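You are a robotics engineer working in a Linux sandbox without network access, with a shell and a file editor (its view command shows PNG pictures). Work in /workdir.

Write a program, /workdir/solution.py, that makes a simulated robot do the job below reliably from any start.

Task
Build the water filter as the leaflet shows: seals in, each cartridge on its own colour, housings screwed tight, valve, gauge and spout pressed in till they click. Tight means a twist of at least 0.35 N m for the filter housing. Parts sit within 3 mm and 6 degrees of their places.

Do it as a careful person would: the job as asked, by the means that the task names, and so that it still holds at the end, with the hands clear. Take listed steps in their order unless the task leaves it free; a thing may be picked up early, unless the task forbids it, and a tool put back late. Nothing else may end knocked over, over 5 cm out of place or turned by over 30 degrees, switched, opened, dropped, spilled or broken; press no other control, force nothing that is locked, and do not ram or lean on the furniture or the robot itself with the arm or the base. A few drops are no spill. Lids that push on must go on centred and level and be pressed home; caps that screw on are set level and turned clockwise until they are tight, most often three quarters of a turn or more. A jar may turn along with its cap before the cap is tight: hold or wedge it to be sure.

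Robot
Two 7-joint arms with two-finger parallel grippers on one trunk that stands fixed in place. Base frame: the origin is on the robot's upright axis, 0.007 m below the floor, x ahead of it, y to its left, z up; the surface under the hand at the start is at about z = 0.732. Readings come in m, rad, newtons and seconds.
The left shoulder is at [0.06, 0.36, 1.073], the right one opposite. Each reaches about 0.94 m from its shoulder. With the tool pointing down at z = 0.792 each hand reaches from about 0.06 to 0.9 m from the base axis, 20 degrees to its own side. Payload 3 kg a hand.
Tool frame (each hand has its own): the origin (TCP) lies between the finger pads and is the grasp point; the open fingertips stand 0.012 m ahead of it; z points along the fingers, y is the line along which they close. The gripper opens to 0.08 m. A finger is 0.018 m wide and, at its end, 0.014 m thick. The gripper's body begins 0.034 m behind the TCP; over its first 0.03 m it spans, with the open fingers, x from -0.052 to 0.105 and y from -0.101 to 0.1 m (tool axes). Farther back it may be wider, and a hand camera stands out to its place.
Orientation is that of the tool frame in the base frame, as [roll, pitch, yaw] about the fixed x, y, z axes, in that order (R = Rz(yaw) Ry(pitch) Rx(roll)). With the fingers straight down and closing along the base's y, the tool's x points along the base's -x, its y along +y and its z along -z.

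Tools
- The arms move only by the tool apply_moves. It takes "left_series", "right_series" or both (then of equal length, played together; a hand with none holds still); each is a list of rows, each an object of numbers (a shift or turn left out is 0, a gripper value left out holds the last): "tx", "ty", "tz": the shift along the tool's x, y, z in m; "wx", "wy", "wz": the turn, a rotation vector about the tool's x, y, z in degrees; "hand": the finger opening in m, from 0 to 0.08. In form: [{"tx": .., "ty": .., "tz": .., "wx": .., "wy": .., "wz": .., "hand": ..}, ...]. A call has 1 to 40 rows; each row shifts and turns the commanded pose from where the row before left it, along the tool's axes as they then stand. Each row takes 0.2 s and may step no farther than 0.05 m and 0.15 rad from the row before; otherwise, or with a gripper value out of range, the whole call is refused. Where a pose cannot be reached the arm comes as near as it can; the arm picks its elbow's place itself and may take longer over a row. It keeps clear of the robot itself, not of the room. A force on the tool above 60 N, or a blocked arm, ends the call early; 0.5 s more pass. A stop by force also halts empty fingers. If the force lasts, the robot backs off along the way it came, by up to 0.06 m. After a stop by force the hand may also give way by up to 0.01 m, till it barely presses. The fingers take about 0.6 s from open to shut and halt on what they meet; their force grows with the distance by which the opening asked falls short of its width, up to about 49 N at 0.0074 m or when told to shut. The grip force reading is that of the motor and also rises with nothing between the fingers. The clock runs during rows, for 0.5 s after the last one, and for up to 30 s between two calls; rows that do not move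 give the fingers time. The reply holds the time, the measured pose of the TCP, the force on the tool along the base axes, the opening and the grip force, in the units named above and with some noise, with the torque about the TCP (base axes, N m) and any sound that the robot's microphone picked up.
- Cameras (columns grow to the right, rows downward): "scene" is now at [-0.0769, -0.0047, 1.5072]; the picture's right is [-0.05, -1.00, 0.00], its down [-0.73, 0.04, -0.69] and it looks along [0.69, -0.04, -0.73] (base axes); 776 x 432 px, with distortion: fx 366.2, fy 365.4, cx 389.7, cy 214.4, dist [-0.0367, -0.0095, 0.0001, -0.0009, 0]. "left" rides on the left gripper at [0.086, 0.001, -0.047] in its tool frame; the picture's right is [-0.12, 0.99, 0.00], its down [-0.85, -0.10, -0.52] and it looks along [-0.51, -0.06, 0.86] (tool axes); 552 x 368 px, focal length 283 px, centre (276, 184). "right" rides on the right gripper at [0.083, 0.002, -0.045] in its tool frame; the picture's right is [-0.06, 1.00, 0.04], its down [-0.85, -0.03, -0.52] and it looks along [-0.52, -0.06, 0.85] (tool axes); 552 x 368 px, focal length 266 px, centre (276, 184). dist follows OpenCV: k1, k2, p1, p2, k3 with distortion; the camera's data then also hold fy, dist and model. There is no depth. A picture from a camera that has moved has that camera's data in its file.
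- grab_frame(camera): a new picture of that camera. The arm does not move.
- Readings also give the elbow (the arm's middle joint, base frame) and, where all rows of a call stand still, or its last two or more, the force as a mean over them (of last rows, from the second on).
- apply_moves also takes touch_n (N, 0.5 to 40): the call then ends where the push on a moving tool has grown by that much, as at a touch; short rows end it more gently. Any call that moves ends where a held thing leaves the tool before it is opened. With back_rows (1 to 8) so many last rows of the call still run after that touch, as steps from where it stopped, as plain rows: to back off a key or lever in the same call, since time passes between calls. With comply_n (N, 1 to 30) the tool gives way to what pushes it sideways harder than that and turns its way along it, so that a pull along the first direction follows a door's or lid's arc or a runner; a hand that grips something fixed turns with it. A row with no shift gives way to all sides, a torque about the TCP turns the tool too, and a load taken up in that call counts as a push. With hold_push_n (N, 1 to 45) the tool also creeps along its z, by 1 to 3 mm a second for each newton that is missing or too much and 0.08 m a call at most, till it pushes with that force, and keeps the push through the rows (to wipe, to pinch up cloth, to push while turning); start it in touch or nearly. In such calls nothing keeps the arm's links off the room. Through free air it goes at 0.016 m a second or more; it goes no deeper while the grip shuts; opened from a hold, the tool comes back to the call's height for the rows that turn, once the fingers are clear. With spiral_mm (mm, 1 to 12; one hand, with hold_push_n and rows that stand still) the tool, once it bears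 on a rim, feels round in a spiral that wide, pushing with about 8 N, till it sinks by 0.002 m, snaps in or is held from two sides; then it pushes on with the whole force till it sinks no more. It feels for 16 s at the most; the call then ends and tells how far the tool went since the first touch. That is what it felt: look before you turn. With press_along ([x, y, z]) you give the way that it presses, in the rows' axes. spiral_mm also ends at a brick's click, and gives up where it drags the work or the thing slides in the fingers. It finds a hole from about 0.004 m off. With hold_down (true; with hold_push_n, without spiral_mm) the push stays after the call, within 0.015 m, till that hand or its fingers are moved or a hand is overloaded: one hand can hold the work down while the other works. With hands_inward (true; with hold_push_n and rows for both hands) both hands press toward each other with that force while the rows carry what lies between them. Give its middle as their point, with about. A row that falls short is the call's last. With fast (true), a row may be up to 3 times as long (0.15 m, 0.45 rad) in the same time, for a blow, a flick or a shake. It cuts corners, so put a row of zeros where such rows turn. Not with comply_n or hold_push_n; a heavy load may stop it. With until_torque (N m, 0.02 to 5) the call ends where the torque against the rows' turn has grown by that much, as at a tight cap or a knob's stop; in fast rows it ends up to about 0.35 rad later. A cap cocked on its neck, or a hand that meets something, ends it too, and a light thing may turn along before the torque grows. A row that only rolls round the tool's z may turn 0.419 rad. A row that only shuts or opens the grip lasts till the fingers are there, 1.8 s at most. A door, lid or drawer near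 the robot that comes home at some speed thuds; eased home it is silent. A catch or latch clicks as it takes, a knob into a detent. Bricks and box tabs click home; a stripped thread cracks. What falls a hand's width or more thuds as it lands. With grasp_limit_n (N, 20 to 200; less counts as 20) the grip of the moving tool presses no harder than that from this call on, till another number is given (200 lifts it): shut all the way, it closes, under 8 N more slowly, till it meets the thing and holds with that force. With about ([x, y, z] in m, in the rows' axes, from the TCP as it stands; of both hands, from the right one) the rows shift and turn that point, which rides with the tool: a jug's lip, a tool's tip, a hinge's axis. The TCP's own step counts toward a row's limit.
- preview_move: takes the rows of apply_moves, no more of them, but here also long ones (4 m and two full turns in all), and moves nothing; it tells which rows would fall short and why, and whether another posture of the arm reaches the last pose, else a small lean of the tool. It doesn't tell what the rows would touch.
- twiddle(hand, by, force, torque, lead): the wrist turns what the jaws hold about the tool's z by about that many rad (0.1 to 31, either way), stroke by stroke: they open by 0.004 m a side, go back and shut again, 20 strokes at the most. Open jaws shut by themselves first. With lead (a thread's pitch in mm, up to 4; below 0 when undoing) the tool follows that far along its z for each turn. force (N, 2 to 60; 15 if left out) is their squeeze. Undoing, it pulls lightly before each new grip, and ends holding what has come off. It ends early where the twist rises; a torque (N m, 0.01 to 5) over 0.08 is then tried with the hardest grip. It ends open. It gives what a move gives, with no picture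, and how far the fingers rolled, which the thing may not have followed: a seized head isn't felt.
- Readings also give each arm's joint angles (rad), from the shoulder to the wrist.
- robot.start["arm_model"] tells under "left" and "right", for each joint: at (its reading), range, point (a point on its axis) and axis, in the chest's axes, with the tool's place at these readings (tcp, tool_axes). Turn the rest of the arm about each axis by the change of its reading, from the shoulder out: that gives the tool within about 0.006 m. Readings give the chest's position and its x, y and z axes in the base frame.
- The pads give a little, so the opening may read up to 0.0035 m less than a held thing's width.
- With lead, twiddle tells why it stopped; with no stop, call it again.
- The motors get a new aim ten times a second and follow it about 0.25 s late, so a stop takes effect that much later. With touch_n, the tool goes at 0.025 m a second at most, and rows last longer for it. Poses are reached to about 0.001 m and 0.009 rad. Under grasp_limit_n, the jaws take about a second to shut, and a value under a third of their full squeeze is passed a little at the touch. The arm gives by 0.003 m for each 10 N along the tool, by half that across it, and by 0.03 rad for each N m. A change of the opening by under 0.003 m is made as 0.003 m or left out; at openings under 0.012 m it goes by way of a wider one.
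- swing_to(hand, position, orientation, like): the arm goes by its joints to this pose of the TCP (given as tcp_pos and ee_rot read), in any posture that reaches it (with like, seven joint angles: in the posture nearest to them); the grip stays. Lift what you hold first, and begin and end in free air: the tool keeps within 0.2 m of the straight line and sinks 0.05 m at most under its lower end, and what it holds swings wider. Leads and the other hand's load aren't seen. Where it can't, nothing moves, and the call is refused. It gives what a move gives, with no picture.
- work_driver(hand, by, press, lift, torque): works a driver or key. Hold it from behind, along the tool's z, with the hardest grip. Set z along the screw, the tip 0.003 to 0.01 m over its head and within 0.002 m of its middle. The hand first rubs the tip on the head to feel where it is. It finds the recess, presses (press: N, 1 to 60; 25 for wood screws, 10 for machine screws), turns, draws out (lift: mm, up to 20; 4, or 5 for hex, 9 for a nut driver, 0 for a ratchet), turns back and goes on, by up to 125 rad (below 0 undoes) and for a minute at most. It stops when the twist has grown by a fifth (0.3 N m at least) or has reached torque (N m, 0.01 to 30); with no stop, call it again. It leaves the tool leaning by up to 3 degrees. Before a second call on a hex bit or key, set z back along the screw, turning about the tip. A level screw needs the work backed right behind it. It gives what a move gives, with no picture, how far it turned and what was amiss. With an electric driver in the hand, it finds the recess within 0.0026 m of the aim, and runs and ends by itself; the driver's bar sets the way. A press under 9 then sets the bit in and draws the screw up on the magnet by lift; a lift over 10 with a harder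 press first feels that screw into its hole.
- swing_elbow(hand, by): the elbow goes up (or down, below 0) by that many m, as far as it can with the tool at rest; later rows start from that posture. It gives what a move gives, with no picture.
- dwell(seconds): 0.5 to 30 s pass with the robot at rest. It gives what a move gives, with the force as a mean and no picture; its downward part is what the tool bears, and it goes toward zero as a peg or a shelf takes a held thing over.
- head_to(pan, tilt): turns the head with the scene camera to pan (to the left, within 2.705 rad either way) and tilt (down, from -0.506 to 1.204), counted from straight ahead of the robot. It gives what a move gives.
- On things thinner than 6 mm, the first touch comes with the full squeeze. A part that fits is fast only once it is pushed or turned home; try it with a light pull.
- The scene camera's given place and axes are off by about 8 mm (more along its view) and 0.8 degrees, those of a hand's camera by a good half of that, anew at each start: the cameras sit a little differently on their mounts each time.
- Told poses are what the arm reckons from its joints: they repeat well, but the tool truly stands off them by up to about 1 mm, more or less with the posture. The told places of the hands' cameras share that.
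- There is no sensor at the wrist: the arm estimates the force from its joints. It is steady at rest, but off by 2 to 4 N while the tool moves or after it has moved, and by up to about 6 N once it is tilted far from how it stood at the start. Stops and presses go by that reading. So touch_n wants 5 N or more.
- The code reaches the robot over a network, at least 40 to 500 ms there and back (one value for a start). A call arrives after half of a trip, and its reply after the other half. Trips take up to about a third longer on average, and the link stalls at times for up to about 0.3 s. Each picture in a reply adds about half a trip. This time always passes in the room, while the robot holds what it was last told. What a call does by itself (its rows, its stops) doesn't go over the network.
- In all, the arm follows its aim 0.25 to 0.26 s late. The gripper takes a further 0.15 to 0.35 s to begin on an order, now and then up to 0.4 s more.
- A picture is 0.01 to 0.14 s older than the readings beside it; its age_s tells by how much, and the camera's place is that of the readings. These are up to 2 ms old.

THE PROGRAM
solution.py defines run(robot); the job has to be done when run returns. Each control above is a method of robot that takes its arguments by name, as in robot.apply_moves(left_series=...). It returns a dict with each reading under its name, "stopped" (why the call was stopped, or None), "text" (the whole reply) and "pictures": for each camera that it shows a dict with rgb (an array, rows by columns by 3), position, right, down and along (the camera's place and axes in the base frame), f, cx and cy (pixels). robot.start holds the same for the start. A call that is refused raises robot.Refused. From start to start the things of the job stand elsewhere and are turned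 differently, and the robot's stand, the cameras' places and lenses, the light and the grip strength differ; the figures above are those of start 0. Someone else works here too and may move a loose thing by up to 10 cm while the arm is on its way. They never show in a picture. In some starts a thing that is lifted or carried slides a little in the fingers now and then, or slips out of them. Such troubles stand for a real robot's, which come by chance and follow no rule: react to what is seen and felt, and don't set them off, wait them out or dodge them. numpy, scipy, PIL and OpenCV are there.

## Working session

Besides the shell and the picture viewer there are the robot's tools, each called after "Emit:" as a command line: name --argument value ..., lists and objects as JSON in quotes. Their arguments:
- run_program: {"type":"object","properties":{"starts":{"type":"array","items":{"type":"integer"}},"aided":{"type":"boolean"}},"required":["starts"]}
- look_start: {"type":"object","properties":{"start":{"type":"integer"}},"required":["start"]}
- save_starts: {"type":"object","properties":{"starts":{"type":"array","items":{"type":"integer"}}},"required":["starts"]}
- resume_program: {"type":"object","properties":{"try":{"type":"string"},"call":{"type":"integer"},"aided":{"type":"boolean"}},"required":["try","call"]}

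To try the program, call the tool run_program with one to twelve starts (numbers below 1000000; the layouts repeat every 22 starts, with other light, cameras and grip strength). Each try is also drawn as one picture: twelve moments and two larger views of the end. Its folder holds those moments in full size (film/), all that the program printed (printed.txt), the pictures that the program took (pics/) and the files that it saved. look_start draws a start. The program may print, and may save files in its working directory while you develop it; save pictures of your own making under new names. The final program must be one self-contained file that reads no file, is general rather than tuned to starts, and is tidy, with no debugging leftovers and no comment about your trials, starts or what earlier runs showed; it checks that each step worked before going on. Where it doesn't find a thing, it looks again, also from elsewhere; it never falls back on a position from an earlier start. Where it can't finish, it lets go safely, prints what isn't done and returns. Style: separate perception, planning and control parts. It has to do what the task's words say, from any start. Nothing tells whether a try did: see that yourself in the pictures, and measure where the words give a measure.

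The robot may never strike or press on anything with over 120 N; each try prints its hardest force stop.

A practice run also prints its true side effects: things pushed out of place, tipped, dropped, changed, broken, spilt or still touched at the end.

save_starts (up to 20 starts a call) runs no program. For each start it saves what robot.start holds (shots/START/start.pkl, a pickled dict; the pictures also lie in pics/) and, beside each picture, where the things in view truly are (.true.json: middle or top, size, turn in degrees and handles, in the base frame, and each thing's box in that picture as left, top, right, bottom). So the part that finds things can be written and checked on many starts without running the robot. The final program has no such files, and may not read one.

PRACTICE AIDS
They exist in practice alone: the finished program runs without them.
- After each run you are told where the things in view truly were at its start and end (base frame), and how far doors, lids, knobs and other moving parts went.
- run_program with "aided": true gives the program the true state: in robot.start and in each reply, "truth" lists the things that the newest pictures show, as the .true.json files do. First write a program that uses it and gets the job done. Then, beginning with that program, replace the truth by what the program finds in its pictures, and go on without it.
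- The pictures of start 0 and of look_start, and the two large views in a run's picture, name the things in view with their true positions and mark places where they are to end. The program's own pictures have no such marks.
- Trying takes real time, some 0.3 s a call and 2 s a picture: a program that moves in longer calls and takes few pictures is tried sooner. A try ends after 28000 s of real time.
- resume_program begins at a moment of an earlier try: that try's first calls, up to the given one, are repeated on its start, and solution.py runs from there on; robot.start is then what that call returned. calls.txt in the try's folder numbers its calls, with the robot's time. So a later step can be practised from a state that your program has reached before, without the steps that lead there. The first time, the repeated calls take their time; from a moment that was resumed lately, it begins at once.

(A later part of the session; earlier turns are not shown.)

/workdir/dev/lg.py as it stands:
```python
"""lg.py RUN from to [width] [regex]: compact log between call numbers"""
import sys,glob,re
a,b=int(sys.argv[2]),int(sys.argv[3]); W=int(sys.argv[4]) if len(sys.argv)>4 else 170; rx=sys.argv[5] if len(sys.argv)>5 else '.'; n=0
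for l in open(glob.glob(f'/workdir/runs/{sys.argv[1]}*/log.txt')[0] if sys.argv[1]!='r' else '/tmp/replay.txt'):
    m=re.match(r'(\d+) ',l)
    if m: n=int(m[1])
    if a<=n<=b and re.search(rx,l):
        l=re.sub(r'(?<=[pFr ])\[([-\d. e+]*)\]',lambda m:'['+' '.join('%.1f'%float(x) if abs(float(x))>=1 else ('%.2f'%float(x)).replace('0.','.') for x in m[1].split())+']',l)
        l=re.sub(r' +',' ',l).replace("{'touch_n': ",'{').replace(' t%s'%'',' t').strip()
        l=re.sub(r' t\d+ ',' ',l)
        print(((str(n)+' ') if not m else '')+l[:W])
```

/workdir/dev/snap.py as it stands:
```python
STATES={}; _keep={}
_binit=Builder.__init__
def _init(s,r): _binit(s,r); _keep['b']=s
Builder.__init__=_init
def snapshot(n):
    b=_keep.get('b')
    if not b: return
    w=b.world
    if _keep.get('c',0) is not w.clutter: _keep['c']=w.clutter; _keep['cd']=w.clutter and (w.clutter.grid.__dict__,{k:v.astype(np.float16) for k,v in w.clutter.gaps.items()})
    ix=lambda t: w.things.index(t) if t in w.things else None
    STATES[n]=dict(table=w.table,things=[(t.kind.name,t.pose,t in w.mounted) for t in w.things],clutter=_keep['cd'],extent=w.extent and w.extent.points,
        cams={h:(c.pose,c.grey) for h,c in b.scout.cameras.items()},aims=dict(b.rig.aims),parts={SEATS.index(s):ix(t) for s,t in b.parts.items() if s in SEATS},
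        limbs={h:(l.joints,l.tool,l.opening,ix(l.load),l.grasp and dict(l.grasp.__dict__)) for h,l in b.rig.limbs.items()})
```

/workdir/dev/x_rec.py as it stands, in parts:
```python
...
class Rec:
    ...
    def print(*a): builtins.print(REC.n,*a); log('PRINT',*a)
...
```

```bash
cd /workdir; cat src/h_search.py; cat dev/b1.py
```

```text
PROBES = 32
UNLIKELY, DOUBTFUL, LIKELY, CERTAIN = 0.05, 0.14, 0.28, 0.5


def score_of(pair):
    return pair[0]


class Grid:
    """Square cells over a part of the table."""

    def __init__(self, low, high, step):
        self.low, self.step = np.array(low[:2]), step
        self.shape = tuple(int(count) + 1 for count in (np.array(high[:2]) - self.low) / step)

    def cells(self, points):
        cells = np.clip(np.round((points[..., :2] - self.low) / self.step), 0, np.array(self.shape) - 1).astype(int)
        return cells[..., 0], cells[..., 1]

    def points(self, height):
        x, y = np.indices(self.shape) * self.step + self.low[:, None, None]
        return np.stack([x, y, np.full(self.shape, height)], -1)


def leaflet_probes():
    """Points on both sides of the foot and of the two flanks of a leaflet's board."""
    along, up = np.linspace(-0.19, 0.19, 16)[:, None] * EX, np.linspace(0.023, 0.207, 9)[:, None] * EZ
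    return [("paper", 2.0, apply(BOARD, along + 0.023 * EZ), apply(BOARD, along) - 0.018 * EY)] + [
        ("paper", 1.0, apply(BOARD, up + side * 0.195 * EX), apply(BOARD, up + side * 0.225 * EX)) for side in (-1, 1)]


@cache
def probes(kind, rest):
    """For each colour of a resting thing: its weight, points within it and points just beside it."""
    if kind is LEAFLET:
        return leaflet_probes()
    frame, half = kind.rests[rest], kind.reach + 3 * kind.grain
    cells = Grid((-half, -half), (half, half), kind.grain / 3).points(0)
    tops, feet = (np.array([side - side * solid.first_hit(apply(inverse(frame), cells + side * EZ), -side * frame[2, :3])
                            for solid in kind.solids]) for side in (1, -1))
    uppermost = np.where(np.isfinite(tops.max(0)), tops.argmax(0), -1)
    groups = []
    for colour in sorted({solid.colour for solid in kind.solids}):
        patch = np.isin(uppermost, [index for index, solid in enumerate(kind.solids) if solid.colour == colour])
        depth = ndimage.distance_transform_edt(patch)
        if depth.max() < 2:
            continue
        distance, nearest = ndimage.distance_transform_edt(~patch, return_indices=True)
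        sets = []
        for zone in (depth >= min(depth.max(), 2), (distance >= 3) & (distance <= 5)):
            chosen = np.random.default_rng(0).permutation(np.argwhere(zone))[:PROBES].T
            owners = tuple(nearest[:, chosen[0], chosen[1]])
            top, foot = (heights[(uppermost[owners], *owners)] for heights in (tops, feet))
            shares = np.resize((0.95, 0.5, 0.95, 0.25), len(top))
            sets.append(cells[tuple(chosen)] + (foot + shares * (top - foot))[:, None] * EZ)
        groups.append((colour, patch.sum() ** 0.25, *sets))
    return groups


class Search:
    """Looks over a part of the table for resting things, by the colours that all views agree on."""

    def __init__(self, views, world, low, high):
        self.views, self.world, self.low, self.high = views, world, low, high
        self.scenes = [view.scene(world.things) for view in views]

    def layers(self, grid, colour, height, alone=False):
        """For each view, how much it shows a colour at each cell of a level grid and whether it shows the cell at all.

        Nothing shows before a known thing that may look the same.
        """
        points = grid.points(height).astype(np.float32)
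        distinct = ~np.isin(COLOURS, ("paper", colour, "white" if colour in ("table", "paper", "metal") else ""))
        distinct[COLOURS.index("table")] = True
        for view, (depths, behind) in zip(self.views, self.scenes):
            flat = view.flattened(np.dstack([view.colours[colour], depths * distinct[behind]]), grid, height)
            ahead = points @ view.pose[:3, 2].astype(np.float32) - np.float32(place(view.pose) @ view.pose[:3, 2])
            yield flat[..., 0], flat[..., 1] > np.maximum(ahead - 0.006, 8 if alone else 0.01)

    def agreement(self, grid, colour, height):
        values, seen = map(np.array, zip(*self.layers(grid, colour, height)))
        count = seen.sum(0, dtype=np.float32)
        if colour == "table":
            value = (values * seen).max(0) * ramp(count, -0.5, min(len(self.views), 2))
        else:
            value = np.exp((np.log(values + 0.08) * seen).sum(0) / np.maximum(count, 1)) - 0.08
        trust = count / (count + 0.7)
        return np.dstack([value * trust, trust])

    def candidates(self, kind, rests):
        """The likeliest poses of a kind, among the given ways in which it may rest."""
        grid, found = Grid(self.low, self.high, kind.grain), []
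        rim, (lines, columns) = int(1.5 * kind.reach / grid.step) + 5, grid.shape

        @cache
        def layer(colour, level):
            return np.pad(self.agreement(grid, colour, self.world.table + 2 * grid.step * level), ((rim,), (rim,), (0,)))

        def mean(colour, points, yaw, unseen):
            total = np.zeros(grid.shape + (2,), np.float32)
            for line, column, level in np.round(points @ about(EZ, yaw).T / grid.step / (1, 1, 2) + (rim, rim, 0)).astype(int):
                total += layer(colour, level)[line:line + lines, column:column + columns]
            return (total[..., 0] + unseen * 0.15 * len(points)) / (total[..., 1] + 0.15 * len(points))

        on_top = ramp(mean("table", 1.4 * kind.reach * heading(circle(PROBES)), 0, 0), *((0, 0.25) if kind is LEAFLET else (0.2, 0.65)))
        for index in rests:
            rest = kind.rests[index]
            yaws = circle(1 if kind.round and abs(rest[2, 2]) > 0.99 else min(int(3 * kind.reach / grid.step), 72))
            groups = probes(kind, index)
            scores = np.array([sum(weight * np.log(np.maximum(mean(colour, inner, yaw, 0) - mean(colour, outer, yaw, 0.3), 0) + 0.1)
                                   for colour, weight, inner, outer in groups) for yaw in yaws], np.float32)
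            scores = (np.exp(scores / sum(group[1] for group in groups)) - 0.1) * on_top
            apart = int(0.6 * kind.reach / grid.step) | 1
            tops = ndimage.maximum_filter(scores, (len(yaws) // 4 | 1, apart, apart), mode=("wrap", "nearest", "nearest"))
            peaks = np.argwhere((scores == tops) & (scores > 0.06))
            for rank, peak in enumerate(sorted(map(tuple, peaks), key=lambda peak: -scores[peak])[:20]):
                frame = flat_pose(*(grid.low + grid.step * np.array(peak[1:])), self.world.table, yaws[peak[0]]) @ rest
                found.append((scores[peak] / (3 + rank + 2 * index), scores[peak], Thing(kind, frame)))
        return [guess[1:] for guess in sorted(found, key=score_of, reverse=True)]

    def sift(self, guesses):
        """Of the first guesses those that stand clear of the known things, each slid into place, the best first."""
        known = self.world.things
        free = itertools.islice((guess for guess in guesses if not any(map(guess[1].overlaps, known))), 20)
        found = [(score if thing.kind is LEAFLET else score ** 0.5 * slide(thing, self.views, known, thing.kind.reach / 20, (8, 8, 0)),
                  thing) for score, thing in free]
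        return sorted(found, key=score_of, reverse=True)

    def best(self, guesses, **doubt):
        """Fits the first guesses, and gives the best with its credit."""
        known, best = self.world.things, (0.0, 0.0, None)
        for score, thing in guesses[:5]:
            reach = min(0.2 * thing.kind.reach, 0.025)
            for share in (1, 0.5):
                fit_resting(thing, self.views, known, share * reach, shift=1.5 * reach / MM, **doubt)
            if not any(map(thing.overlaps, known)):
                trust = credit(thing, self.views, known)
                best = max(best, (trust * np.sqrt(score), trust, thing), key=score_of)
            if best[1] > CERTAIN:
                break
        return best[1:]

    def find(self, kind):
        """The best supported resting thing of a kind that is not known yet, with its credit."""
        result = self.best(self.sift(self.candidates(kind, range(min(kind.usual, len(kind.rests))))))
        if result[0] < LIKELY and len(kind.rests) > kind.usual:
            trust, thing = self.best(self.sift(self.candidates(kind, range(kind.usual, len(kind.rests)))))
            result = max(result, (0.6 * trust, thing), key=score_of)
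        return result

    def patches(self, kind, count):
        """The points in space round which the views agree best on a kind's most telling colour."""
        grid, balls = Grid(self.low, self.high, 3 * MM), kind.mark.balls()
        size = (balls[:, :3].std(0).max() + balls[:, 3].mean() / 2) / grid.step
        volume = np.dstack([self.agreement(grid, kind.mark.colour, self.world.table + level * grid.step)[..., 0] for level in range(34)])
        volume = ndimage.gaussian_filter(volume ** 2, size, mode="constant") - ndimage.gaussian_filter(volume ** 2, 2 * size)
        peaks = np.argwhere((volume == ndimage.maximum_filter(volume, 9)) & (volume > 0.1 * volume.max()))
        return [(*grid.low, self.world.table) + grid.step * peak for peak in peaks[np.argsort(-volume[tuple(peaks.T)])[:count]]]

    def settle(self, things):
        """Fits guesses that may lie any way, and gives the best with its credit."""
        known, found = self.world.things, [(0.0, None)]
        for thing in things:
            for share in (0.2, 0.1):
                fit([Unknown(thing, 5, 20)], self.views, known, share * thing.kind.reach)
            if thing.kind.lowest(thing.pose) > self.world.table - 3 * MM and not any(map(thing.overlaps, known)):
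                found.append((credit(thing, self.views, known), thing))
        return max(found, key=score_of)

    def tumbled(self, kind):
        """The best supported thing of a kind in any pose, lying on or leaning against something, with its credit."""
        turns, guesses = pose(axes=Rotation.random(200 if kind.round else 600, random_state=0).as_matrix()), []
        if len(kind.solids) == 1:
            turns = turns[turns[:, 2, 2] > 0]
        for point, turn in itertools.product(self.patches(kind, 2), turns):
            thing = Thing(kind, pose(point) @ turn @ pose(-kind.mark.balls()[:, :3].mean(0)))
            if -8 * MM < kind.lowest(thing.pose) - self.world.table < COLLAR_TOP + 8 * MM:
                guesses.append((slide(thing, self.views, self.world.things, kind.reach / 14, (2, 2, 2)), thing))
        trust, best = self.settle(thing for _, thing in sorted(guesses, key=score_of, reverse=True)[:20])
        shakes = pose(kind.middle, rotation(np.random.default_rng(0).normal(0, (0.15, 0.15, 0.6), (12, 3)))) @ pose(-kind.middle)
        return max((trust, best), self.settle(Thing(kind, best.pose @ shake) for shake in shakes if best), key=score_of)

    def in_seat(self, seat):
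        """The part that best fits the views in a seat, at any depth and turned any way, with its credit."""
        known, kind, found = self.world.things, seat.kind, []
        heights = spread((seat.loose - seat.home) / 2, 5 * MM) + (seat.loose + seat.home) / 2
        for height, spin in itertools.product(heights, circle(1 if kind.round else 12)):
            part = Thing(kind, seat.frame(self.world.base, height) @ turned(EZ, spin))
            fit([on_table(part, 1.5, 20, 6, 8)], self.views, known)
            found.append((credit(part, self.views, known) * (kind is SEAL or seat.holds(self.world.base, part)), part))
        return max(found, key=score_of)

    def clutter(self):
        """Where something stands that has no model."""
        grid = Grid(self.low, self.high, 5 * MM)
        shares = []
        for colour in ("table", "paper"):
            values, seen = map(np.array, zip(*self.layers(grid, colour, self.world.table + 0.03, alone=True)))
            shares.append(((values * seen).sum(0) + 0.2 * (colour == "table")) / (seen.sum(0) + 0.2))
        taken, points = shares[0] < 0.55, grid.points(self.world.table + 0.015)
        for thing in self.world.things:
            taken &= thing.kind.distance(apply(inverse(thing.pose), points)) > 0.014
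        taken = ndimage.binary_opening(ndimage.binary_closing(taken, iterations=2), iterations=3)
        wide = ndimage.binary_opening(taken, iterations=13)
        tall = ndimage.binary_opening(taken & (shares[1] > 0.3), iterations=7)
        return Clutter(grid, {0.04: taken & ~wide, 0.14: tall})


class Clutter:
    """Upright blocks of given heights over cells of a grid."""

    def __init__(self, grid, blocks):
        self.grid = grid
        self.gaps = {height: ndimage.distance_transform_edt(~cells) * grid.step - 8 * MM
                     for height, cells in blocks.items() if cells.any()}

    def distance(self, points, height):
        cells = self.grid.cells(points)
        return np.min([np.maximum(gaps[cells], height - top) for top, gaps in self.gaps.items()], axis=0, initial=np.inf)
"""b1.py cases...: find_missing on recorded surveys (n = old survey, RUN = a full run's first views)"""
exec(open('/workdir/dev/c3.py').read())
_logf=open('/tmp/b1.log','a'); A=[a for a in A]
NAMES={'red seal':SEAL,'white sed':CARTRIDGES['white'],'black carb':CARTRIDGES['black'],'orange min':CARTRIDGES['orange'],'housing':HOUSING,'valve':VALVE,'gauge':GAUGE,'spout':SPOUT,'block':BLOCK,'rest':REST}
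def case(a):
    if a.isdigit():
        d=pickle.load(open(f'/workdir/data/s{a}.pkl','rb')); arms={h:Arm(d['start'],h) for h in HANDS}; cams={h:Camera(d['mounts'][h]) for h in HANDS}; V=[]
        for c,p,l in d['views'][1:]:
            L={h:Limb(arms[h],*l[h]) for h in HANDS}; V.append(View(p,cams[c],np.vstack([carried(L[c].tool,finger_balls(L[c].opening)),L[other(c)].balls()])))
        for c in cams.values(): c.grey=table_colour([v for v in V if v.camera is c],.73)
        sc=Scout.__new__(Scout); sc.cameras=cams; V[0].truth=d['truth']; f=true_base(V[0]); sc.world=w=World(f[2,3]); w.things=[Thing(BASE,f)]
        return sc,sc.calibrate(V,1,8,4,3),d['truth']
    R=records(a); n=next(n for n,s in states(a).items() if len(s['things'])>5 and sum(r[0]=='grab_frame' for r in R[:n+1])>=16 and R[n+1][0]=='grab_frame')
    b,V=views_at(a,n,range(1,n+1)); b.world.things=[b.world.base]; T={}
    for v in V:
        for t in v.truth:
            if 'centre' in t: T[t['name'],tuple(np.round(t['centre'],2))]=t
    return b.scout,V,list(T.values())
if __name__=='x' and A:
  for a in A:
    sc,V,T=case(a); t0=time.time(); sc.find_missing(V); w=sc.world; out=[]; dt=time.time()-t0
    for nm,k in NAMES.items():
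        ts=[t['centre'] for t in T if nm in t['name']]; got=w.all_of(k)
        if len(got)<STOCK[k]: out.append('MISSING '+nm)
        for g in got:
            e=min([norm((g.middle-c)[:2]) for c in ts],default=-1); c=credit(g,V,w.things)
            if e>.012 or c<.25 or 'black' in nm: out.append('%s%s %.2f'%(nm[:5],' WRONG %.0f'%(e*1e3) if e>.012 else '?'*int(e<0),c))
    print(a,'t%.0f'%dt,len(w.all_of(LEAFLET)),'; '.join(out),flush=True)
```

```bash
cd /workdir; export OMP_NUM_THREADS=1; python dev/build.py dev/x_rec.py; python -m pyflakes solution.py 2>&1 | head; cat dev/build.py; cat dev/x_rec.py; ls dev
```

```text
2626 lines
python3.13: No module named pyflakes
"""build.py [extra files]: concatenates src into solution.py, with dev extras at the end"""
import glob,sys
s=''.join(open(f).read() for f in sorted(glob.glob('/workdir/src/[a-z]_*.py')))
for f in sys.argv[1:]: s+='\n\n'+open(f).read()
open('/workdir/solution.py','w').write(s); compile(s,'solution.py','exec'); print(len(s.splitlines()),'lines')
# ---- development only: records every call and prints what perception found
import pickle,time,traceback,os
np.set_printoptions(precision=2,suppress=True,linewidth=200)
LOG=[]
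def log(*a):
    s=' '.join(str(x) for x in a); LOG.append(s); _logf.write(s+'\n'); _logf.flush()
def brief(name,kw,r):
    if name=='grab_frame': return 'pic '+kw['camera']
    h=kw.get('hand') or ('left' if 'left_series' in kw else 'right'); rows=kw.get(h+'_series',[])
    what='swing' if name=='swing_to' else 'grip %.0f'%(rows[0]['hand']*1e3) if len(rows)==1 and list(rows[0])==['hand'] else 'rows%d'%len(rows) if rows else name
    opt={k:v for k,v in kw.items() if k in('touch_n','until_torque','hold_push_n','spiral_mm')}
    extra=[l for l in r['text'].split('\n') if not l.startswith(('t:','left_','right_','chest','head pan')) and 'joints allow' not in l and 'stops so far' not in l]
    extra=[l.replace('the force on the tool','F').replace('The commanded pose now lies on','CMD')[:170] for l in extra]
    return f"{h[0]} {what} {opt or ''} t{r['t']:.0f} p{np.array(r[h+'_tcp_pos'])*1e3} F{np.array(r[h+'_contact_force'])} T{np.array(r[h+'_ft_torque'])} w{r[h+'_width']*1e3:.1f} {extra or ''}"+(f" q{np.array(r[h+'_joint angles'])}" if name=='swing_to' else '')
class Rec:
    def __init__(s,robot): s.r=robot; s.start=robot.start; s.Refused=robot.Refused; s.n=0; s.truth=[]; s.f=None if 'Replay' in globals() else open('rec.pkl','wb'); s.save(('start',{},robot.start))
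    def save(s,x):
        if s.f:
            n,k,r=x
            if isinstance(r,dict) and r.get('pictures'): r=dict(r,pictures={c:dict(p,rgb=cv2.imencode('.png',p['rgb'],[cv2.IMWRITE_PNG_COMPRESSION,1])[1]) for c,p in r['pictures'].items()})
            pickle.dump((n,k,r),s.f); s.f.flush()
    def __getattr__(s,name):
        def f(**kw):
            snapshot(s.n); s.n+=1
            try: r=getattr(s.r,name)(**kw)
            except s.Refused as e: s.save((name,kw,str(e))); log(s.n,'REFUSED',name,e); raise
            s.save((name,kw,r)); log(s.n,brief(name,kw,r))
            if name=='grab_frame': s.truth=r.get('truth',[])
            return r
        return f
def rel(f): return '%s r%s'%(place(f)*1e3,rotvec(f[:3,:3])/DEG)
def tr(thing):
    c=apply(thing.pose,np.mean([[sg*max(sg*s.frame[i,3]+s.extent(s.frame[i,:3]) for s in thing.kind.solids) for i in range(3)] for sg in (-1,1)],0)-(thing.kind is BASE)*1.5*MM*EZ); ts=[t for t in REC.truth if thing.kind.name.split()[-1] in t['name'] and 'centre' in t]
    if not ts: return ''
    t=min(ts,key=lambda t:norm(t['centre']-c)); return 'TE %s yaw %s tilt %s'%((t['centre']-c)*1e3,t.get('yaw'),t.get('tilt'))
def hook(cls,name,after=None,before=None):
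    f=getattr(cls,name)
    def g(s,*a,**k):
        b=before(s,*a,**k) if before else None
        r=None
        try: r=f(s,*a,**k); return r
        finally:
            if after:
                try: after(s,b,r,*a,**k)
                except Exception: log('hook',traceback.format_exc())
    setattr(cls,name,g)
exec(open('/workdir/dev/hooks.py').read())
exec(open('/workdir/dev/snap.py').read())
_run=run
def run(robot):
    global REC,_logf,print
    _logf=open('log.txt' if 'Replay' not in globals() else '/tmp/replay.txt','w'); REC=Rec(robot); t0=time.time(); c0=time.process_time()
    import builtins
    def print(*a): builtins.print(REC.n,*a); log('PRINT',*a)
    try: _run(REC)
    except Exception: print(traceback.format_exc()[-900:])
    if 'Replay' not in globals(): pickle.dump(STATES,open('states.pkl','wb'))
    print('real %.0f cpu %.0f'%(time.time()-t0,time.process_time()-c0))
__pycache__
a.png
b.png
b1.py
b1.sh
b2.py
build.py
c0.py
c1.py
c2.py
c3.py
c4.py
c5.py
c6.py
c7.py
cams0.pkl
ed.py
fake.py
hooks.py
kin0.py
l0.py
layouts.py
lg.py
load.py
m0.png
m1.png
m2.png
m2.py
m3.png
m_base.py
m_hand.py
m_parts.py
meas.py
mont.py
o.txt
o1.txt
o2.txt
p1.py
p2.py
p3.py
p4.py
pp.py
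q1.py
q2.py
q3.py
q4.py
q5.py
replay.py
show.py
show_survey.py
snap.py
st11.pkl
st18.pkl
st18b.pkl
state.py
survey.pkl
t_ik.py
t_k.py
t_route.py
t_s.py
vis.py
worlds.py
x_dither.py
x_keep.py
x_rec.py
x_short.py
x_survey.py
x_twist.py
xlib.py
```

```bash
cd /workdir; cat > dev/lint.py <<'E'
"""undefined globals, unused definitions, unknown attributes, call arity"""
import ast,glob,builtins,symtable,re,inspect
s=''.join(open(f).read() for f in sorted(glob.glob('/workdir/src/[a-z]_*.py'))); G={'__name__':'sol'}
import sys,types; m=types.ModuleType('sol'); sys.modules['sol']=m; exec(s,m.__dict__); G=m.__dict__
def walk(t):
    for y in t.get_symbols():
        if y.is_global() and y.is_referenced() and y.get_name() not in G and not hasattr(builtins,y.get_name()): print('undefined',t.get_name(),y.get_name())
        if t.get_type()=='function' and y.is_local() and not y.is_referenced() and not y.get_name().startswith(('_','.','self')) and not any(y.get_name() in c.get_identifiers() for c in t.get_children()): print('unused local',t.get_name(),y.get_name())
    for c in t.get_children(): walk(c)
walk(symtable.symtable(s,'s','exec'))
T=ast.parse(s); words=re.findall(r'\w+',s)
defs={}
for n in ast.walk(T):
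    if isinstance(n,(ast.FunctionDef,ast.ClassDef)): defs.setdefault(n.name,[]).append(n)
for name in list(defs)+[k for k in G if k.isupper()]:
    if words.count(name)<2 and not name.startswith('__') and name!='run': print('unused',name)
for n in ast.walk(T):
    if isinstance(n,ast.Call) and isinstance(n.func,ast.Attribute) and n.func.attr in defs and not any(isinstance(a,ast.Starred) for a in n.args):
        if ast.unparse(n.func.value).split('.')[0] in('np','cv2','ndimage'): continue
        ok=False
        for d in defs[n.func.attr]:
            if isinstance(d,ast.FunctionDef):
                a=d.args; k=len(n.args)+1; ok|=(k<=len(a.args) or bool(a.vararg)) and k+len(n.keywords)>=len(a.args)-len(a.defaults)
        if not ok: print('arity',n.lineno,ast.unparse(n)[:100])
print([ (i+1,len(l)) for i,l in enumerate(s.splitlines()) if len(l)>140])
E
OMP_NUM_THREADS=1 python dev/lint.py
```

```text
undefined top x
undefined top grasp
undefined top colour
undefined top height
undefined top side
undefined top spot
undefined top kind
unused local local_contour eye
unused local ball_grid ys
unused local ball_grid zs
unused local ball_grid radius
unused local __init__ forearm
unused local grasps_at width
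unused local grasps_at short
unused local grasps_at cost
unused local grasps_at play
unused local grasps_at centre
unused local distance points
unused local all_of kinds
unused local forget thing
unused local outline step
unused local fit slope
unused local table_colour points
unused local leaflet_probes up
unused local genexpr side
unused local distance height
unused local distance cells
unused local via_postures line
unused local rest_posture side
unused local __init__ leaving
unused local stretch frames
unused local stretch shoulders
unused local stretch points
unused local line step
unused local circle_base points
arity 433 self.limits.mean(1)
arity 1746 self.standing_cost(base, ways[:, 2:], 6 * MM, 30 * MM, self.world.mounted).mean(1)
arity 873 self.balanced.mean(-1)
arity 1123 green.reshape(marks.shape[:-1]).mean(-1)
arity 1288 balls[:, 3].mean()
arity 1310 kind.mark.balls()[:, :3].mean(0)
[(1760, 141), (2130, 142)]
```

Emit:
run_program --starts '[16,7]' --aided true

```text
start 16: the program ran to its end; ended at 1494 s after 783 calls; force stops 1, the hardest at 66 N; side effects: none; picture: runs/034_start16/film.png
truly, at the start (base frame, m): filter base middle [0.785, -0.293, 0.743], turned 3.0 degrees; red seal middle [0.606, -0.341, 0.734], turned 6.0 degrees; white sediment cartridge middle [0.802, -0.424, 0.768], turned -172.0 degrees; red seal middle [0.581, -0.269, 0.734], turned -129.0 degrees; black carbon cartridge middle [0.518, -0.342, 0.768], turned -94.0 degrees; red seal middle [0.553, -0.184, 0.734], turned 37.0 degrees; orange mineral cartridge middle [0.666, -0.406, 0.768], turned -137.0 degrees; filter housing middle [0.844, 0.033, 0.746], turned -136.0 degrees; filter housing middle [0.693, -0.025, 0.746], turned 40.0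 degrees; filter housing middle [0.313, 0.122, 0.746], turned 171.0 degrees; inlet valve middle [0.736, 0.209, 0.725], turned -115.0 degrees; pressure gauge middle [0.687, -0.154, 0.731], turned -163.0 degrees; swan neck spout middle [0.515, 0.112, 0.8], turned 108.0 degrees; fittings block middle [0.591, 0.104, 0.729], turned 108.0 degrees; turmeric cup middle [0.557, -0.471, 0.735], turned 81.0 degrees; seal rest middle [0.579, -0.264, 0.725], turned 110.0 degrees
truly, at the end (base frame, m): filter base middle [0.788, -0.15, 0.743], turned 61.0 degrees; white sediment cartridge middle [0.726, -0.214, 0.796], turned -165.0 degrees; black carbon cartridge middle [0.769, -0.139, 0.796], turned -73.0 degrees; orange mineral cartridge middle [0.811, -0.064, 0.796], turned -127.0 degrees; filter housing middle [0.727, -0.214, 0.814], turned 39.0 degrees; filter housing middle [0.811, -0.064, 0.82], turned 11.0 degrees; filter housing middle [0.769, -0.139, 0.814], turned 43.0 degrees; inlet valve middle [0.736, 0.209, 0.725], turned -115.0 degrees; pressure gauge middle [0.685, -0.149, 0.731], turned 157.0 degrees; swan neck spout middle [0.515, 0.112, 0.8], turned 108.0 degrees; leaflet middle [0.371, -0.743, 0.85], turned 92.0 degrees
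115 seal at the white spigot: the seal slipped out of the fingers
237 seal at the white spigot: the seal does not go down
315 seal at the orange spigot: no seal can be seen
658 housing over the orange cartridge: no hand can turn the housing
694 housing over the orange cartridge: no hand can turn the housing
724 housing over the orange cartridge: no hand can turn the housing
753 housing over the orange cartridge: no hand can turn the housing
782 housing over the orange cartridge: no hand can turn the housing
782 Stopped: the housing over the orange cartridge could not be fitted.
783 Not done: housing over the orange cartridge, valve, gauge, spout.
783 real 1738 cpu 304

start 7: the program ran to its end; ended at 2350 s after 1138 calls; force stops 0; side effects: none; picture: runs/034_start7/film.png
truly, at the start (base frame, m): filter base middle [0.706, -0.168, 0.754], turned 78.0 degrees; red seal middle [0.571, -0.271, 0.745], turned -2.0 degrees; white sediment cartridge middle [0.459, -0.43, 0.779], turned 79.0 degrees; red seal middle [0.572, -0.187, 0.745], turned -172.0 degrees; black carbon cartridge middle [0.811, -0.203, 0.779], turned 144.0 degrees; red seal middle [0.569, -0.102, 0.745], turned -11.0 degrees; orange mineral cartridge middle [0.578, -0.355, 0.779], turned -11.0 degrees; filter housing middle [0.851, -0.067, 0.757], turned 9.0 degrees; filter housing middle [0.634, 0.303, 0.757], turned 99.0 degrees; filter housing middle [0.385, 0.172, 0.757], turned -78.0 degrees; inlet valve middle [0.739, 0.105, 0.737], turned -90.0 degrees; pressure gauge middle [0.824, 0.087, 0.742], turned -59.0 degrees; swan neck spout middle [0.499, 0.154, 0.812], turned 108.0 degrees; fittings block middle [0.575, 0.146, 0.74], turned 108.0 degrees; leaflet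 middle [0.396, -0.145, 0.862], turned 93.0 degrees; seal rest middle [0.569, -0.19, 0.736], turned 91.0 degrees
truly, at the end (base frame, m): filter base middle [0.78, -0.182, 0.754], turned 18.0 degrees; red seal middle [0.854, -0.135, 0.759], turned 179.0 degrees; white sediment cartridge middle [0.69, -0.187, 0.807], turned -68.0 degrees; black carbon cartridge middle [0.773, -0.162, 0.807], turned 105.0 degrees; red seal middle [0.773, -0.161, 0.759], turned -127.0 degrees; orange mineral cartridge middle [0.855, -0.135, 0.807], turned -44.0 degrees; filter housing middle [0.691, -0.187, 0.825], turned -114.0 degrees; filter housing middle [0.855, -0.134, 0.825], turned -85.0 degrees; filter housing middle [0.773, -0.161, 0.825], turned -129.0 degrees; inlet valve middle [0.676, -0.261, 0.784], turned 17.0 degrees; pressure gauge middle [0.752, -0.237, 0.779], turned 19.0 degrees; swan neck spout middle [0.929, -0.18, 0.835], turned 18.0 degrees; leaflet middle [0.4, -0.718, 0.862], turned 95.0 degrees
200 orange cartridge: the orange cartridge slipped out of the fingers
288 housing over the black cartridge: the housing met something on its way down
354 housing over the black cartridge: the right arm finds no way
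419 housing over the black cartridge: the housing is not where it was
505 housing over the black cartridge: the housing met something on its way down
677 housing over the white cartridge: the housing slipped out of the fingers
1138 The water filter is built.
1138 real 2674 cpu 502
```

```bash
cd /workdir; python dev/lg.py 034_start16 28 125 170 | cut -c1-190
```

```text
28 pic right
29 r swing p[792.3 -320.8 895.3] F[.40 .50 -.60] T[-0.22 0.03 0.14] w80.0 q[ 0.03 0.68 0.02 1.58 0.1 0.7 -2.24]
30 pic right
31 r swing p[759.3 -212.7 891.3] F[1.6 1.2 -1.7] T[-0.11 -0.06 -0.03] w80.0 q[ 0.04 0.61 0.18 1.8 -0.76 0.43 -3.25]
32 pic right
33 r swing p[583.0 -471.7 1118.8] F[1.9 -.40 -1.6] T[-0.03 -0.02 0.06] w80.0 q[-0.1 -0.17 -0.02 2.21 -0.46 0.94 -2.4 ]
34 r swing p[299.8 -499.7 1159.1] F[.30 .40 -.50] T[0.07 0. 0.18] w80.0 q[-0.26 -0.94 -0.19 2.61 -0.15 1.47 -1.55]
35 l swing p[675.0 211.6 1148.2] F[-1.2 1.2 -1.3] T[-0.21 -0.19 0.08] w80.0 q[0.21 0.05 0.03 1.9 0. 0.88 0.23]
36 l swing p[711.3 -194.7 872.3] F[-.50 2.3 -1.1] T[-0.2 -0.08 0.35] w80.0 q[0.42 1.07 0.41 1.24 0.3 0.23 0.66]
37 pic left
38 l swing p[750.2 -172.9 875.7] F[-2.3 2.4 .60] T[-0.22 -0.44 0.18] w80.0 q[ 0.48 1.12 0.28 1.04 -0.17 0.43 -1.51]
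39 pic left
40 l swing p[709.0 -251.2 893.1] F[-3.1 3.3 .60] T[-0.17 -0.45 0.07] w80.0 q[ 0.77 1.16 -0.03 0.94 -0.71 0.4 -2.65]
41 pic left
41 cams ['[-2.09 2.04 -8.36] r[-.24 -.04 -.07]', '[-0.74 4.35 1.13] r[-.15 -.37 .45]'] table 0.7176 TE [-.00 -.99 1.2] yaw 3.0 tilt 0
42 r grip 22 p[300.0 -499.8 1158.9] F[.40 .60 .40] T[-0.06 0.04 0.16] w22.0
43 l swing p[714.5 292.1 1200.9] F[-1.9 -.60 .50] T[ 0.07 -0.31 0.07] w80.0 q[ 0.41 0.09 -0.23 1.77 -0.49 0.95 -2.03]
44 l swing p[299.5 500.1 1157.5] F[.80 4.3 -.80] T[-0.37 0.01 0.21] w80.0 q[-0.05 -0.98 -0.33 2.6 -0.27 1.5 -1.42]
45 r swing p[636.1 -407.2 1119.0] F[.70 1.2 -1.1] T[-0.25 0.06 -0.01] w22.0 q[-0.01 0.06 -0.02 1.88 -0.16 1.2 -1.99]
46 r swing p[783.8 -119.9 790.0] F[1.5 .60 -.30] T[0.01 0.03 0.13] w22.0 q[ 0.21 1.07 0.17 1.14 -0.19 0.96 -2.41]
47 r rows2 {12.0} p[783.6 -119.5 741.7] F[.40 .50 .90] T[ 0.18 -0.12 0.09] w22.0
48 r rows22 {8.0} p[784.3 -119.7 730.0] F[.30 1.5 -.80] T[-0.1 -0.05 0.14] w22.0 ["stopped in row 14 (right hand): F changed by as much as was asked; the commanded pose n
49 r rows12 {8.0} p[784.4 -119.5 730.0] F[-.60 1.2 -.40] T[-0.11 -0.11 0.07] w22.0 ["stopped in row 5 (right hand): F changed by as much as was asked; the commanded pose 
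50 r rows1 p[784.5 -119.4 729.9] F[-3.7 .20 5.2] T[-0.1 -0.04 0.11] w21.8
51 r rows2 p[783.4 -119.7 788.4] F[-.60 .00 -1.6] T[-0.17 -0.25 0.25] w22.0
51 table 0.7176 -> 0.7178
51 cams ['[-2.09 2.01 -8.53] r[-.27 -.05 -.09]', '[-0.68 4.58 0.97] r[-.13 -.38 .43]'] table 0.7178 TE [.08 -1.0 .95] yaw 3.0 tilt 0
51 found leaflet 0.70 [352.6 -192.9 850.0]
51 found leaflet 0.67 [371.6 -742.7 850.0]
51 found block 0.62 [590.2 104.2 725.3]
51 found seal 0.83 [580.9 -268.1 733.8]
51 found seal 0.78 [552.9 -183.8 733.8]
51 found seal 0.71 [605.9 -340.9 733.8]
51 found rest 0.69 [578.3 -263.7 724.8]
51 found housing 0.41 [839.9 37.7 746.5]
51 found housing 0.41 [695.4 -28.6 746.5]
51 found housing 0.35 [313.8 127.3 746.5]
51 found black cartridge 0.76 [517.5 -341.3 767.8]
51 found white cartridge 0.31 [802.0 -422.5 767.8]
51 found orange cartridge 0.81 [665.8 -405.5 767.8]
51 found valve 0.64 [736.4 210.8 726.8]
51 found gauge 0.64 [688.4 -153.4 731.5]
51 found spout 0.05 [360.6 -555.1 725.8]
51 found spout 0.27 [513.6 115.5 797.0]
51 ===== seal at the black spigot
52 r grip 80 p[783.6 -119.9 789.3] F[-1.4 .60 -1.6] T[-0.27 -0.28 0.19] w79.8
53 r swing p[784.5 -269.4 821.8] F[.10 .70 -.70] T[-0.23 -0.19 0.16] w79.8 q[ 0.13 0.87 -0.01 1.4 0.01 0.87 -2.03]
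54 pic right
54 refresh base moved [.00 -.20 .00] 0.0deg sup 0.73 like 0.83 TE [.07 -.84 .95] yaw 3.0 tilt 0
55 r rows2 {8.0} p[783.9 -270.0 762.0] F[-.10 1.9 -.40] T[-0.2 -0.12 0.3 ] w79.8
56 r grip 0 p[783.9 -270.1 762.0] F[-1.6 1.2 -.50] T[ 0.15 -0.8 0.42] w71.2
57 r rows14 p[765.0 -216.2 761.6] F[1.1 1.4 -1.6] T[-0.05 -0.24 -0.08] w70.5
58 r grip 80 p[764.6 -217.5 761.8] F[.10 .40 -.80] T[ 0.05 -0.06 0.06] w80.0
59 r rows2 p[764.0 -217.0 821.7] F[1.6 -.50 -1.3] T[ 0.02 0.1 -0.02] w80.0
60 r swing p[787.5 -298.1 876.6] F[.40 1.7 -.90] T[-0.15 -0.04 0.06] w80.0 q[-0.01 0.78 0.05 1.43 0.34 0.94 -2.27]
61 pic right
62 r swing p[717.2 -213.2 896.4] F[.60 .30 -.60] T[-0.02 -0.09 0.11] w80.0 q[ 0.1 0.59 0.13 1.69 -0.1 0.88 0.29]
63 pic right
64 r swing p[786.0 -161.3 891.8] F[.30 .10 -.80] T[-0.1 -0.15 0.11] w80.0 q[ 0.18 0.82 0.23 1.34 -0.67 1. -2.67]
65 pic right
66 r swing p[601.7 -437.6 1144.4] F[1.5 -.10 -2.3] T[0.04 0.08 0.15] w80.0 q[-0.07 -0.06 0.05 1.98 -0.41 1.23 -2.12]
67 r swing p[300.3 -499.6 1157.8] F[.20 .90 -2.2] T[ 0.05 -0.05 0.21] w80.0 q[-0.26 -0.94 -0.19 2.61 -0.15 1.46 -1.55]
68 l swing p[657.1 288.1 1142.5] F[-.50 -2.0 -1.5] T[ 0.16 -0.27 0.06] w80.0 q[ 0.21 -0.03 -0.06 2.01 -0.14 0.88 -1.53]
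69 l swing p[727.6 -120.1 874.6] F[-1.2 4.0 -.90] T[-0.39 -0.19 0.07] w80.0 q[ 0.44 0.92 0.23 1.42 -0. 0.25 -1.65]
70 pic left
71 l swing p[672.2 -185.1 878.7] F[-1.1 .90 -1.3] T[-0.17 -0.29 0.25] w80.0 q[ 0.66 0.89 0.07 1.47 -0.17 0.15 1.45]
72 pic left
73 l swing p[733.2 -179.6 906.3] F[-.10 2.3 -1.6] T[-0.31 -0.24 0.18] w80.0 q[ 0.46 1.03 0.31 1.13 -0.38 0.46 -3.06]
74 pic left
74 refresh base moved [-.76 -.99 .00] 3.7deg sup 0.75 like 0.80 TE [-.02 -1.0 .95] yaw 68.0 tilt 0
74 pick ['right tilt 0 w6 cost 0.3', None]
75 r grip 16 p[299.9 -500.3 1158.0] F[.00 .50 -1.6] T[-0.02 -0.04 0.12] w16.2
76 l swing p[678.4 275.2 1174.5] F[-3.3 -2.2 1.2] T[ 0.33 -0.52 0.07] w80.0 q[ 0.2 0.02 0. 1.87 -0.33 0.98 -2.24]
77 l swing p[299.7 499.9 1158.0] F[-1.1 1.4 .80] T[-0.1 -0.04 0.13] w80.0 q[-0.04 -0.99 -0.34 2.6 -0.28 1.5 -1.41]
78 r swing p[570.4 -244.5 804.9] F[-.60 1.1 -.70] T[-0.16 -0.13 0.22] w16.2 q[ 0.12 0.42 0.09 2.31 -0.1 0.42 -0.14]
79 pic right
79 refresh seal moved [.20 -.14 .00] 0.0deg sup 0.65 like 0.91 TE [-.10 -.81 .20] yaw -129.0 tilt 0
80 r rows2 {8.0} p[570.7 -244.7 743.9] F[.40 -.10 1.3] T[ 0.09 -0.05 0.26] w16.2
81 r grip 0 p[570.8 -244.5 743.9] F[.30 .90 2.2] T[ 0.03 -0.1 0.24] w6.0
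82 r rows5 p[570.0 -245.6 814.7] F[-.50 .50 -1.6] T[-0.03 -0.09 0.06] w6.0
83 r swing p[662.3 -225.3 822.1] F[.40 1.8 -.40] T[-0.23 -0.09 0.31] w6.0 q[ 0.1 0.57 0.12 1.96 -0.11 0.62 -0.67]
84 r swing p[739.0 -213.1 830.9] F[-.20 1.5 .30] T[-0.11 -0.07 0.09] w6.0 q[ 0.1 0.75 0.14 1.6 -0.13 0.8 -1.17]
85 l swing p[633.8 254.6 1151.6] F[-1.1 3.1 .80] T[-0.32 -0.06 0.18] w80.0 q[ 0.12 0.03 -0.08 1.88 0.52 1.23 -0.17]
86 l swing p[768.3 -65.0 895.4] F[-.50 4.8 .70] T[ 0.05 -0.33 0.31] w80.0 q[0.26 1.04 0.2 1.16 1.31 0.96 1.08]
87 pic left
88 pic right
88 refresh base moved [.10 .10 .00] 0.0deg sup 0.73 like 0.82 TE [-.12 -1.1 .95] yaw 68.0 tilt 0
88 load slid [-.77 .60 .33] r[-.06 -.12 -.14] in base [.52 23.1 99.7] r[.15 -.20 15.1] sup [.62 .61 .74 .71] d [.24 .11] TE [.22 -.94 1.5] yaw -69.0 tilt 0 | base 9 -1.02 0.
89 r rows3 {12.0} p[740.0 -213.8 779.0] F[.60 .90 .60] T[ 0. -0.01 0.1 ] w6.0
90 pic left
91 pic right
91 refresh base moved [-.01 .27 .00] 0.0deg sup 0.71 like 0.69 TE [-.08 -1.3 .95] yaw 68.0 tilt 0
91 load slid [-.11 -.07 .01] r[-.04 -.07 -.01] in base [.20 22.1 48.1] r[.17 -.27 15.1] sup [.68 .60 .72 .66] d [.28 .11] TE [-.57 -1.6 1.1] yaw -69.0 tilt 0 | base -1.28 0.
92 r rows4 {8.0} p[740.1 -213.9 774.0] F[.40 .90 -.70] T[-0.11 -0.04 0.13] w6.0
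93 r grip 12 p[740.1 -213.9 774.0] F[.70 1.2 -.70] T[-0.22 0. 0.05] w12.0
94 r rows2 p[740.2 -214.3 834.5] F[-.30 1.0 -.30] T[-0.2 0.15 0.03] w12.0
94 stroke 1.57 of 1.57 right tilt 0 w15 cost 0.0
95 r grip 22 p[740.3 -214.3 834.4] F[.20 1.4 -.90] T[-0.25 0.21 0.02] w22.0
96 r swing p[764.5 -215.4 839.6] F[-.20 1.1 -1.2] T[-0.23 0.03 0.11] w22.0 q[ 0.09 0.81 0.14 1.46 -0.13 0.88 -1.19]
97 pic right
97 refresh base moved [2.6 -.51 .00] 0.1deg sup 0.75 like 0.73 TE [.34 -.77 .95] yaw 68.0 tilt 0
98 r rows2 p[767.0 -215.9 780.4] F[-.10 .60 -.20] T[-0.2 -0.06 0.2 ] w22.0
99 r rows11 {25} p[768.0 -216.0 761.7] F[-4.1 -.70 13.9] T[-0.34 0.38 0.38] w22.1
100 r rows13 p[767.0 -216.2 780.0] F[.10 1.0 -.70] T[-0.09 -0.14 0.18] w22.0
101 r rows11 {25} p[767.5 -216.4 761.9] F[-8.7 -1.6 15.1] T[ 0.08 -0.06 0.33] w21.9
102 r rows3 p[767.2 -217.0 839.8] F[.40 1.1 -1.4] T[-0.19 -0.16 0.26] w22.0
103 pic right
104 r swing p[775.4 -242.3 826.6] F[-.40 1.4 .80] T[-0.14 -0.04 0.06] w22.0 q[-0.07 0.99 0.23 1.19 0.17 1.17 -0.23]
105 pic right
105 refresh base moved [-.42 -.02 .00] 0.1deg sup 0.69 like 0.67 TE [.76 -.75 .95] yaw 68.0 tilt 0
105 refresh seal moved [.43 .33 -1.0] 0.5deg sup 0.68 like 0.81 [.68 21.4 27.0] r[.38 -.34 15.1] TE [.37 -.19 1.2] yaw -70.0 tilt 0
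105 ===== seal at the white spigot
105 pick ['right tilt 0 w6 cost 0.1', None]
106 r grip 16 p[775.6 -242.3 826.8] F[-.20 1.2 1.0] T[-0.13 -0.02 0.05] w15.9
107 r swing p[575.0 -196.1 805.0] F[.70 .90 -1.0] T[0.05 0.01 0.2 ] w15.9 q[ 0.19 0.45 0.11 2.24 -0.11 0.45 -0.66]
108 pic right
108 refresh seal moved [.64 -.05 .00] 0.0deg sup 0.67 like 0.90 TE [-.53 -.16 .20] yaw 37.0 tilt 0
109 r rows2 {8.0} p[576.0 -196.5 743.8] F[.60 .60 1.4] T[0.01 0.07 0.24] w15.9
110 r grip 0 p[575.9 -196.1 743.7] F[.10 1.8 2.9] T[-0.02 0.06 0.21] w5.9
111 r rows5 p[575.5 -196.8 814.7] F[.10 .80 -.60] T[-0.03 0.16 0.13] w5.9
112 r swing p[614.1 -220.9 818.1] F[.70 -.10 -2.7] T[-0.1 -0.06 0.11] w5.9 q[ 0.15 0.48 0.09 2.13 -0.08 0.54 -0.19]
113 r swing p[650.3 -247.4 821.2] F[-1.6 1.4 -.40] T[-0.29 -0.27 0.25] w5.8 q[ 0.13 0.54 0.06 2.02 -0.05 0.59 0.28]
114 r swing p[682.4 -276.1 826.0] F[.30 1.1 -1.0] T[-0.2 0.16 0.24] w5.8 q[ 0.12 0.59 0.02 1.91 -0.02 0.64 0.75]
115 r swing p[711.9 -306.5 830.4] F[.20 .90 -1.6] T[-0.29 0.22 0.14] w0.0 ['stopped (right hand): the held thing left the tool; the commanded pose is now the measured one
115 PRINT seal at the white spigot: the seal slipped out of the fingers
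116 r rows2 p[711.3 -306.4 890.0] F[-.20 -1.1 -1.5] T[ 0.01 -0.16 0. ] w0.0
117 l swing p[642.9 267.9 1142.7] F[.40 1.8 -.60] T[-0.17 -0.09 0.25] w80.0 q[ 0.03 0.05 -0.02 1.89 0.59 1.21 0.95]
118 l swing p[299.6 500.1 1158.0] F[.40 1.8 -.90] T[-0.09 0.14 0.08] w80.0 q[-0.28 -0.94 -0.18 2.61 -0.14 1.46 0.83]
119 r swing p[738.1 -271.1 952.0] F[.20 .90 -.70] T[-0.22 0.15 0.09] w0.0 q[0. 0.53 0.07 1.65 0.31 0.98 1.48]
120 pic right
121 r swing p[732.5 -419.0 909.5] F[.50 1.4 -1.0] T[-0.1 -0.08 0.18] w0.0 q[-0.2 0.58 0.07 1.67 0.28 0.94 -1.87]
122 pic right
123 r swing p[612.7 -293.6 909.8] F[-.30 1.9 -.90] T[-0.13 -0.05 0.08] w0.0 q[-0.07 0.2 0.18 2.37 -0.22 0.32 0.31]
124 pic right
125 r swing p[300.0 -499.8 1157.4] F[.20 .60 -1.2] T[0.02 0.03 0.21] w0.0 q[-0.27 -0.94 -0.18 2.61 -0.15 1.46 0.84]
```

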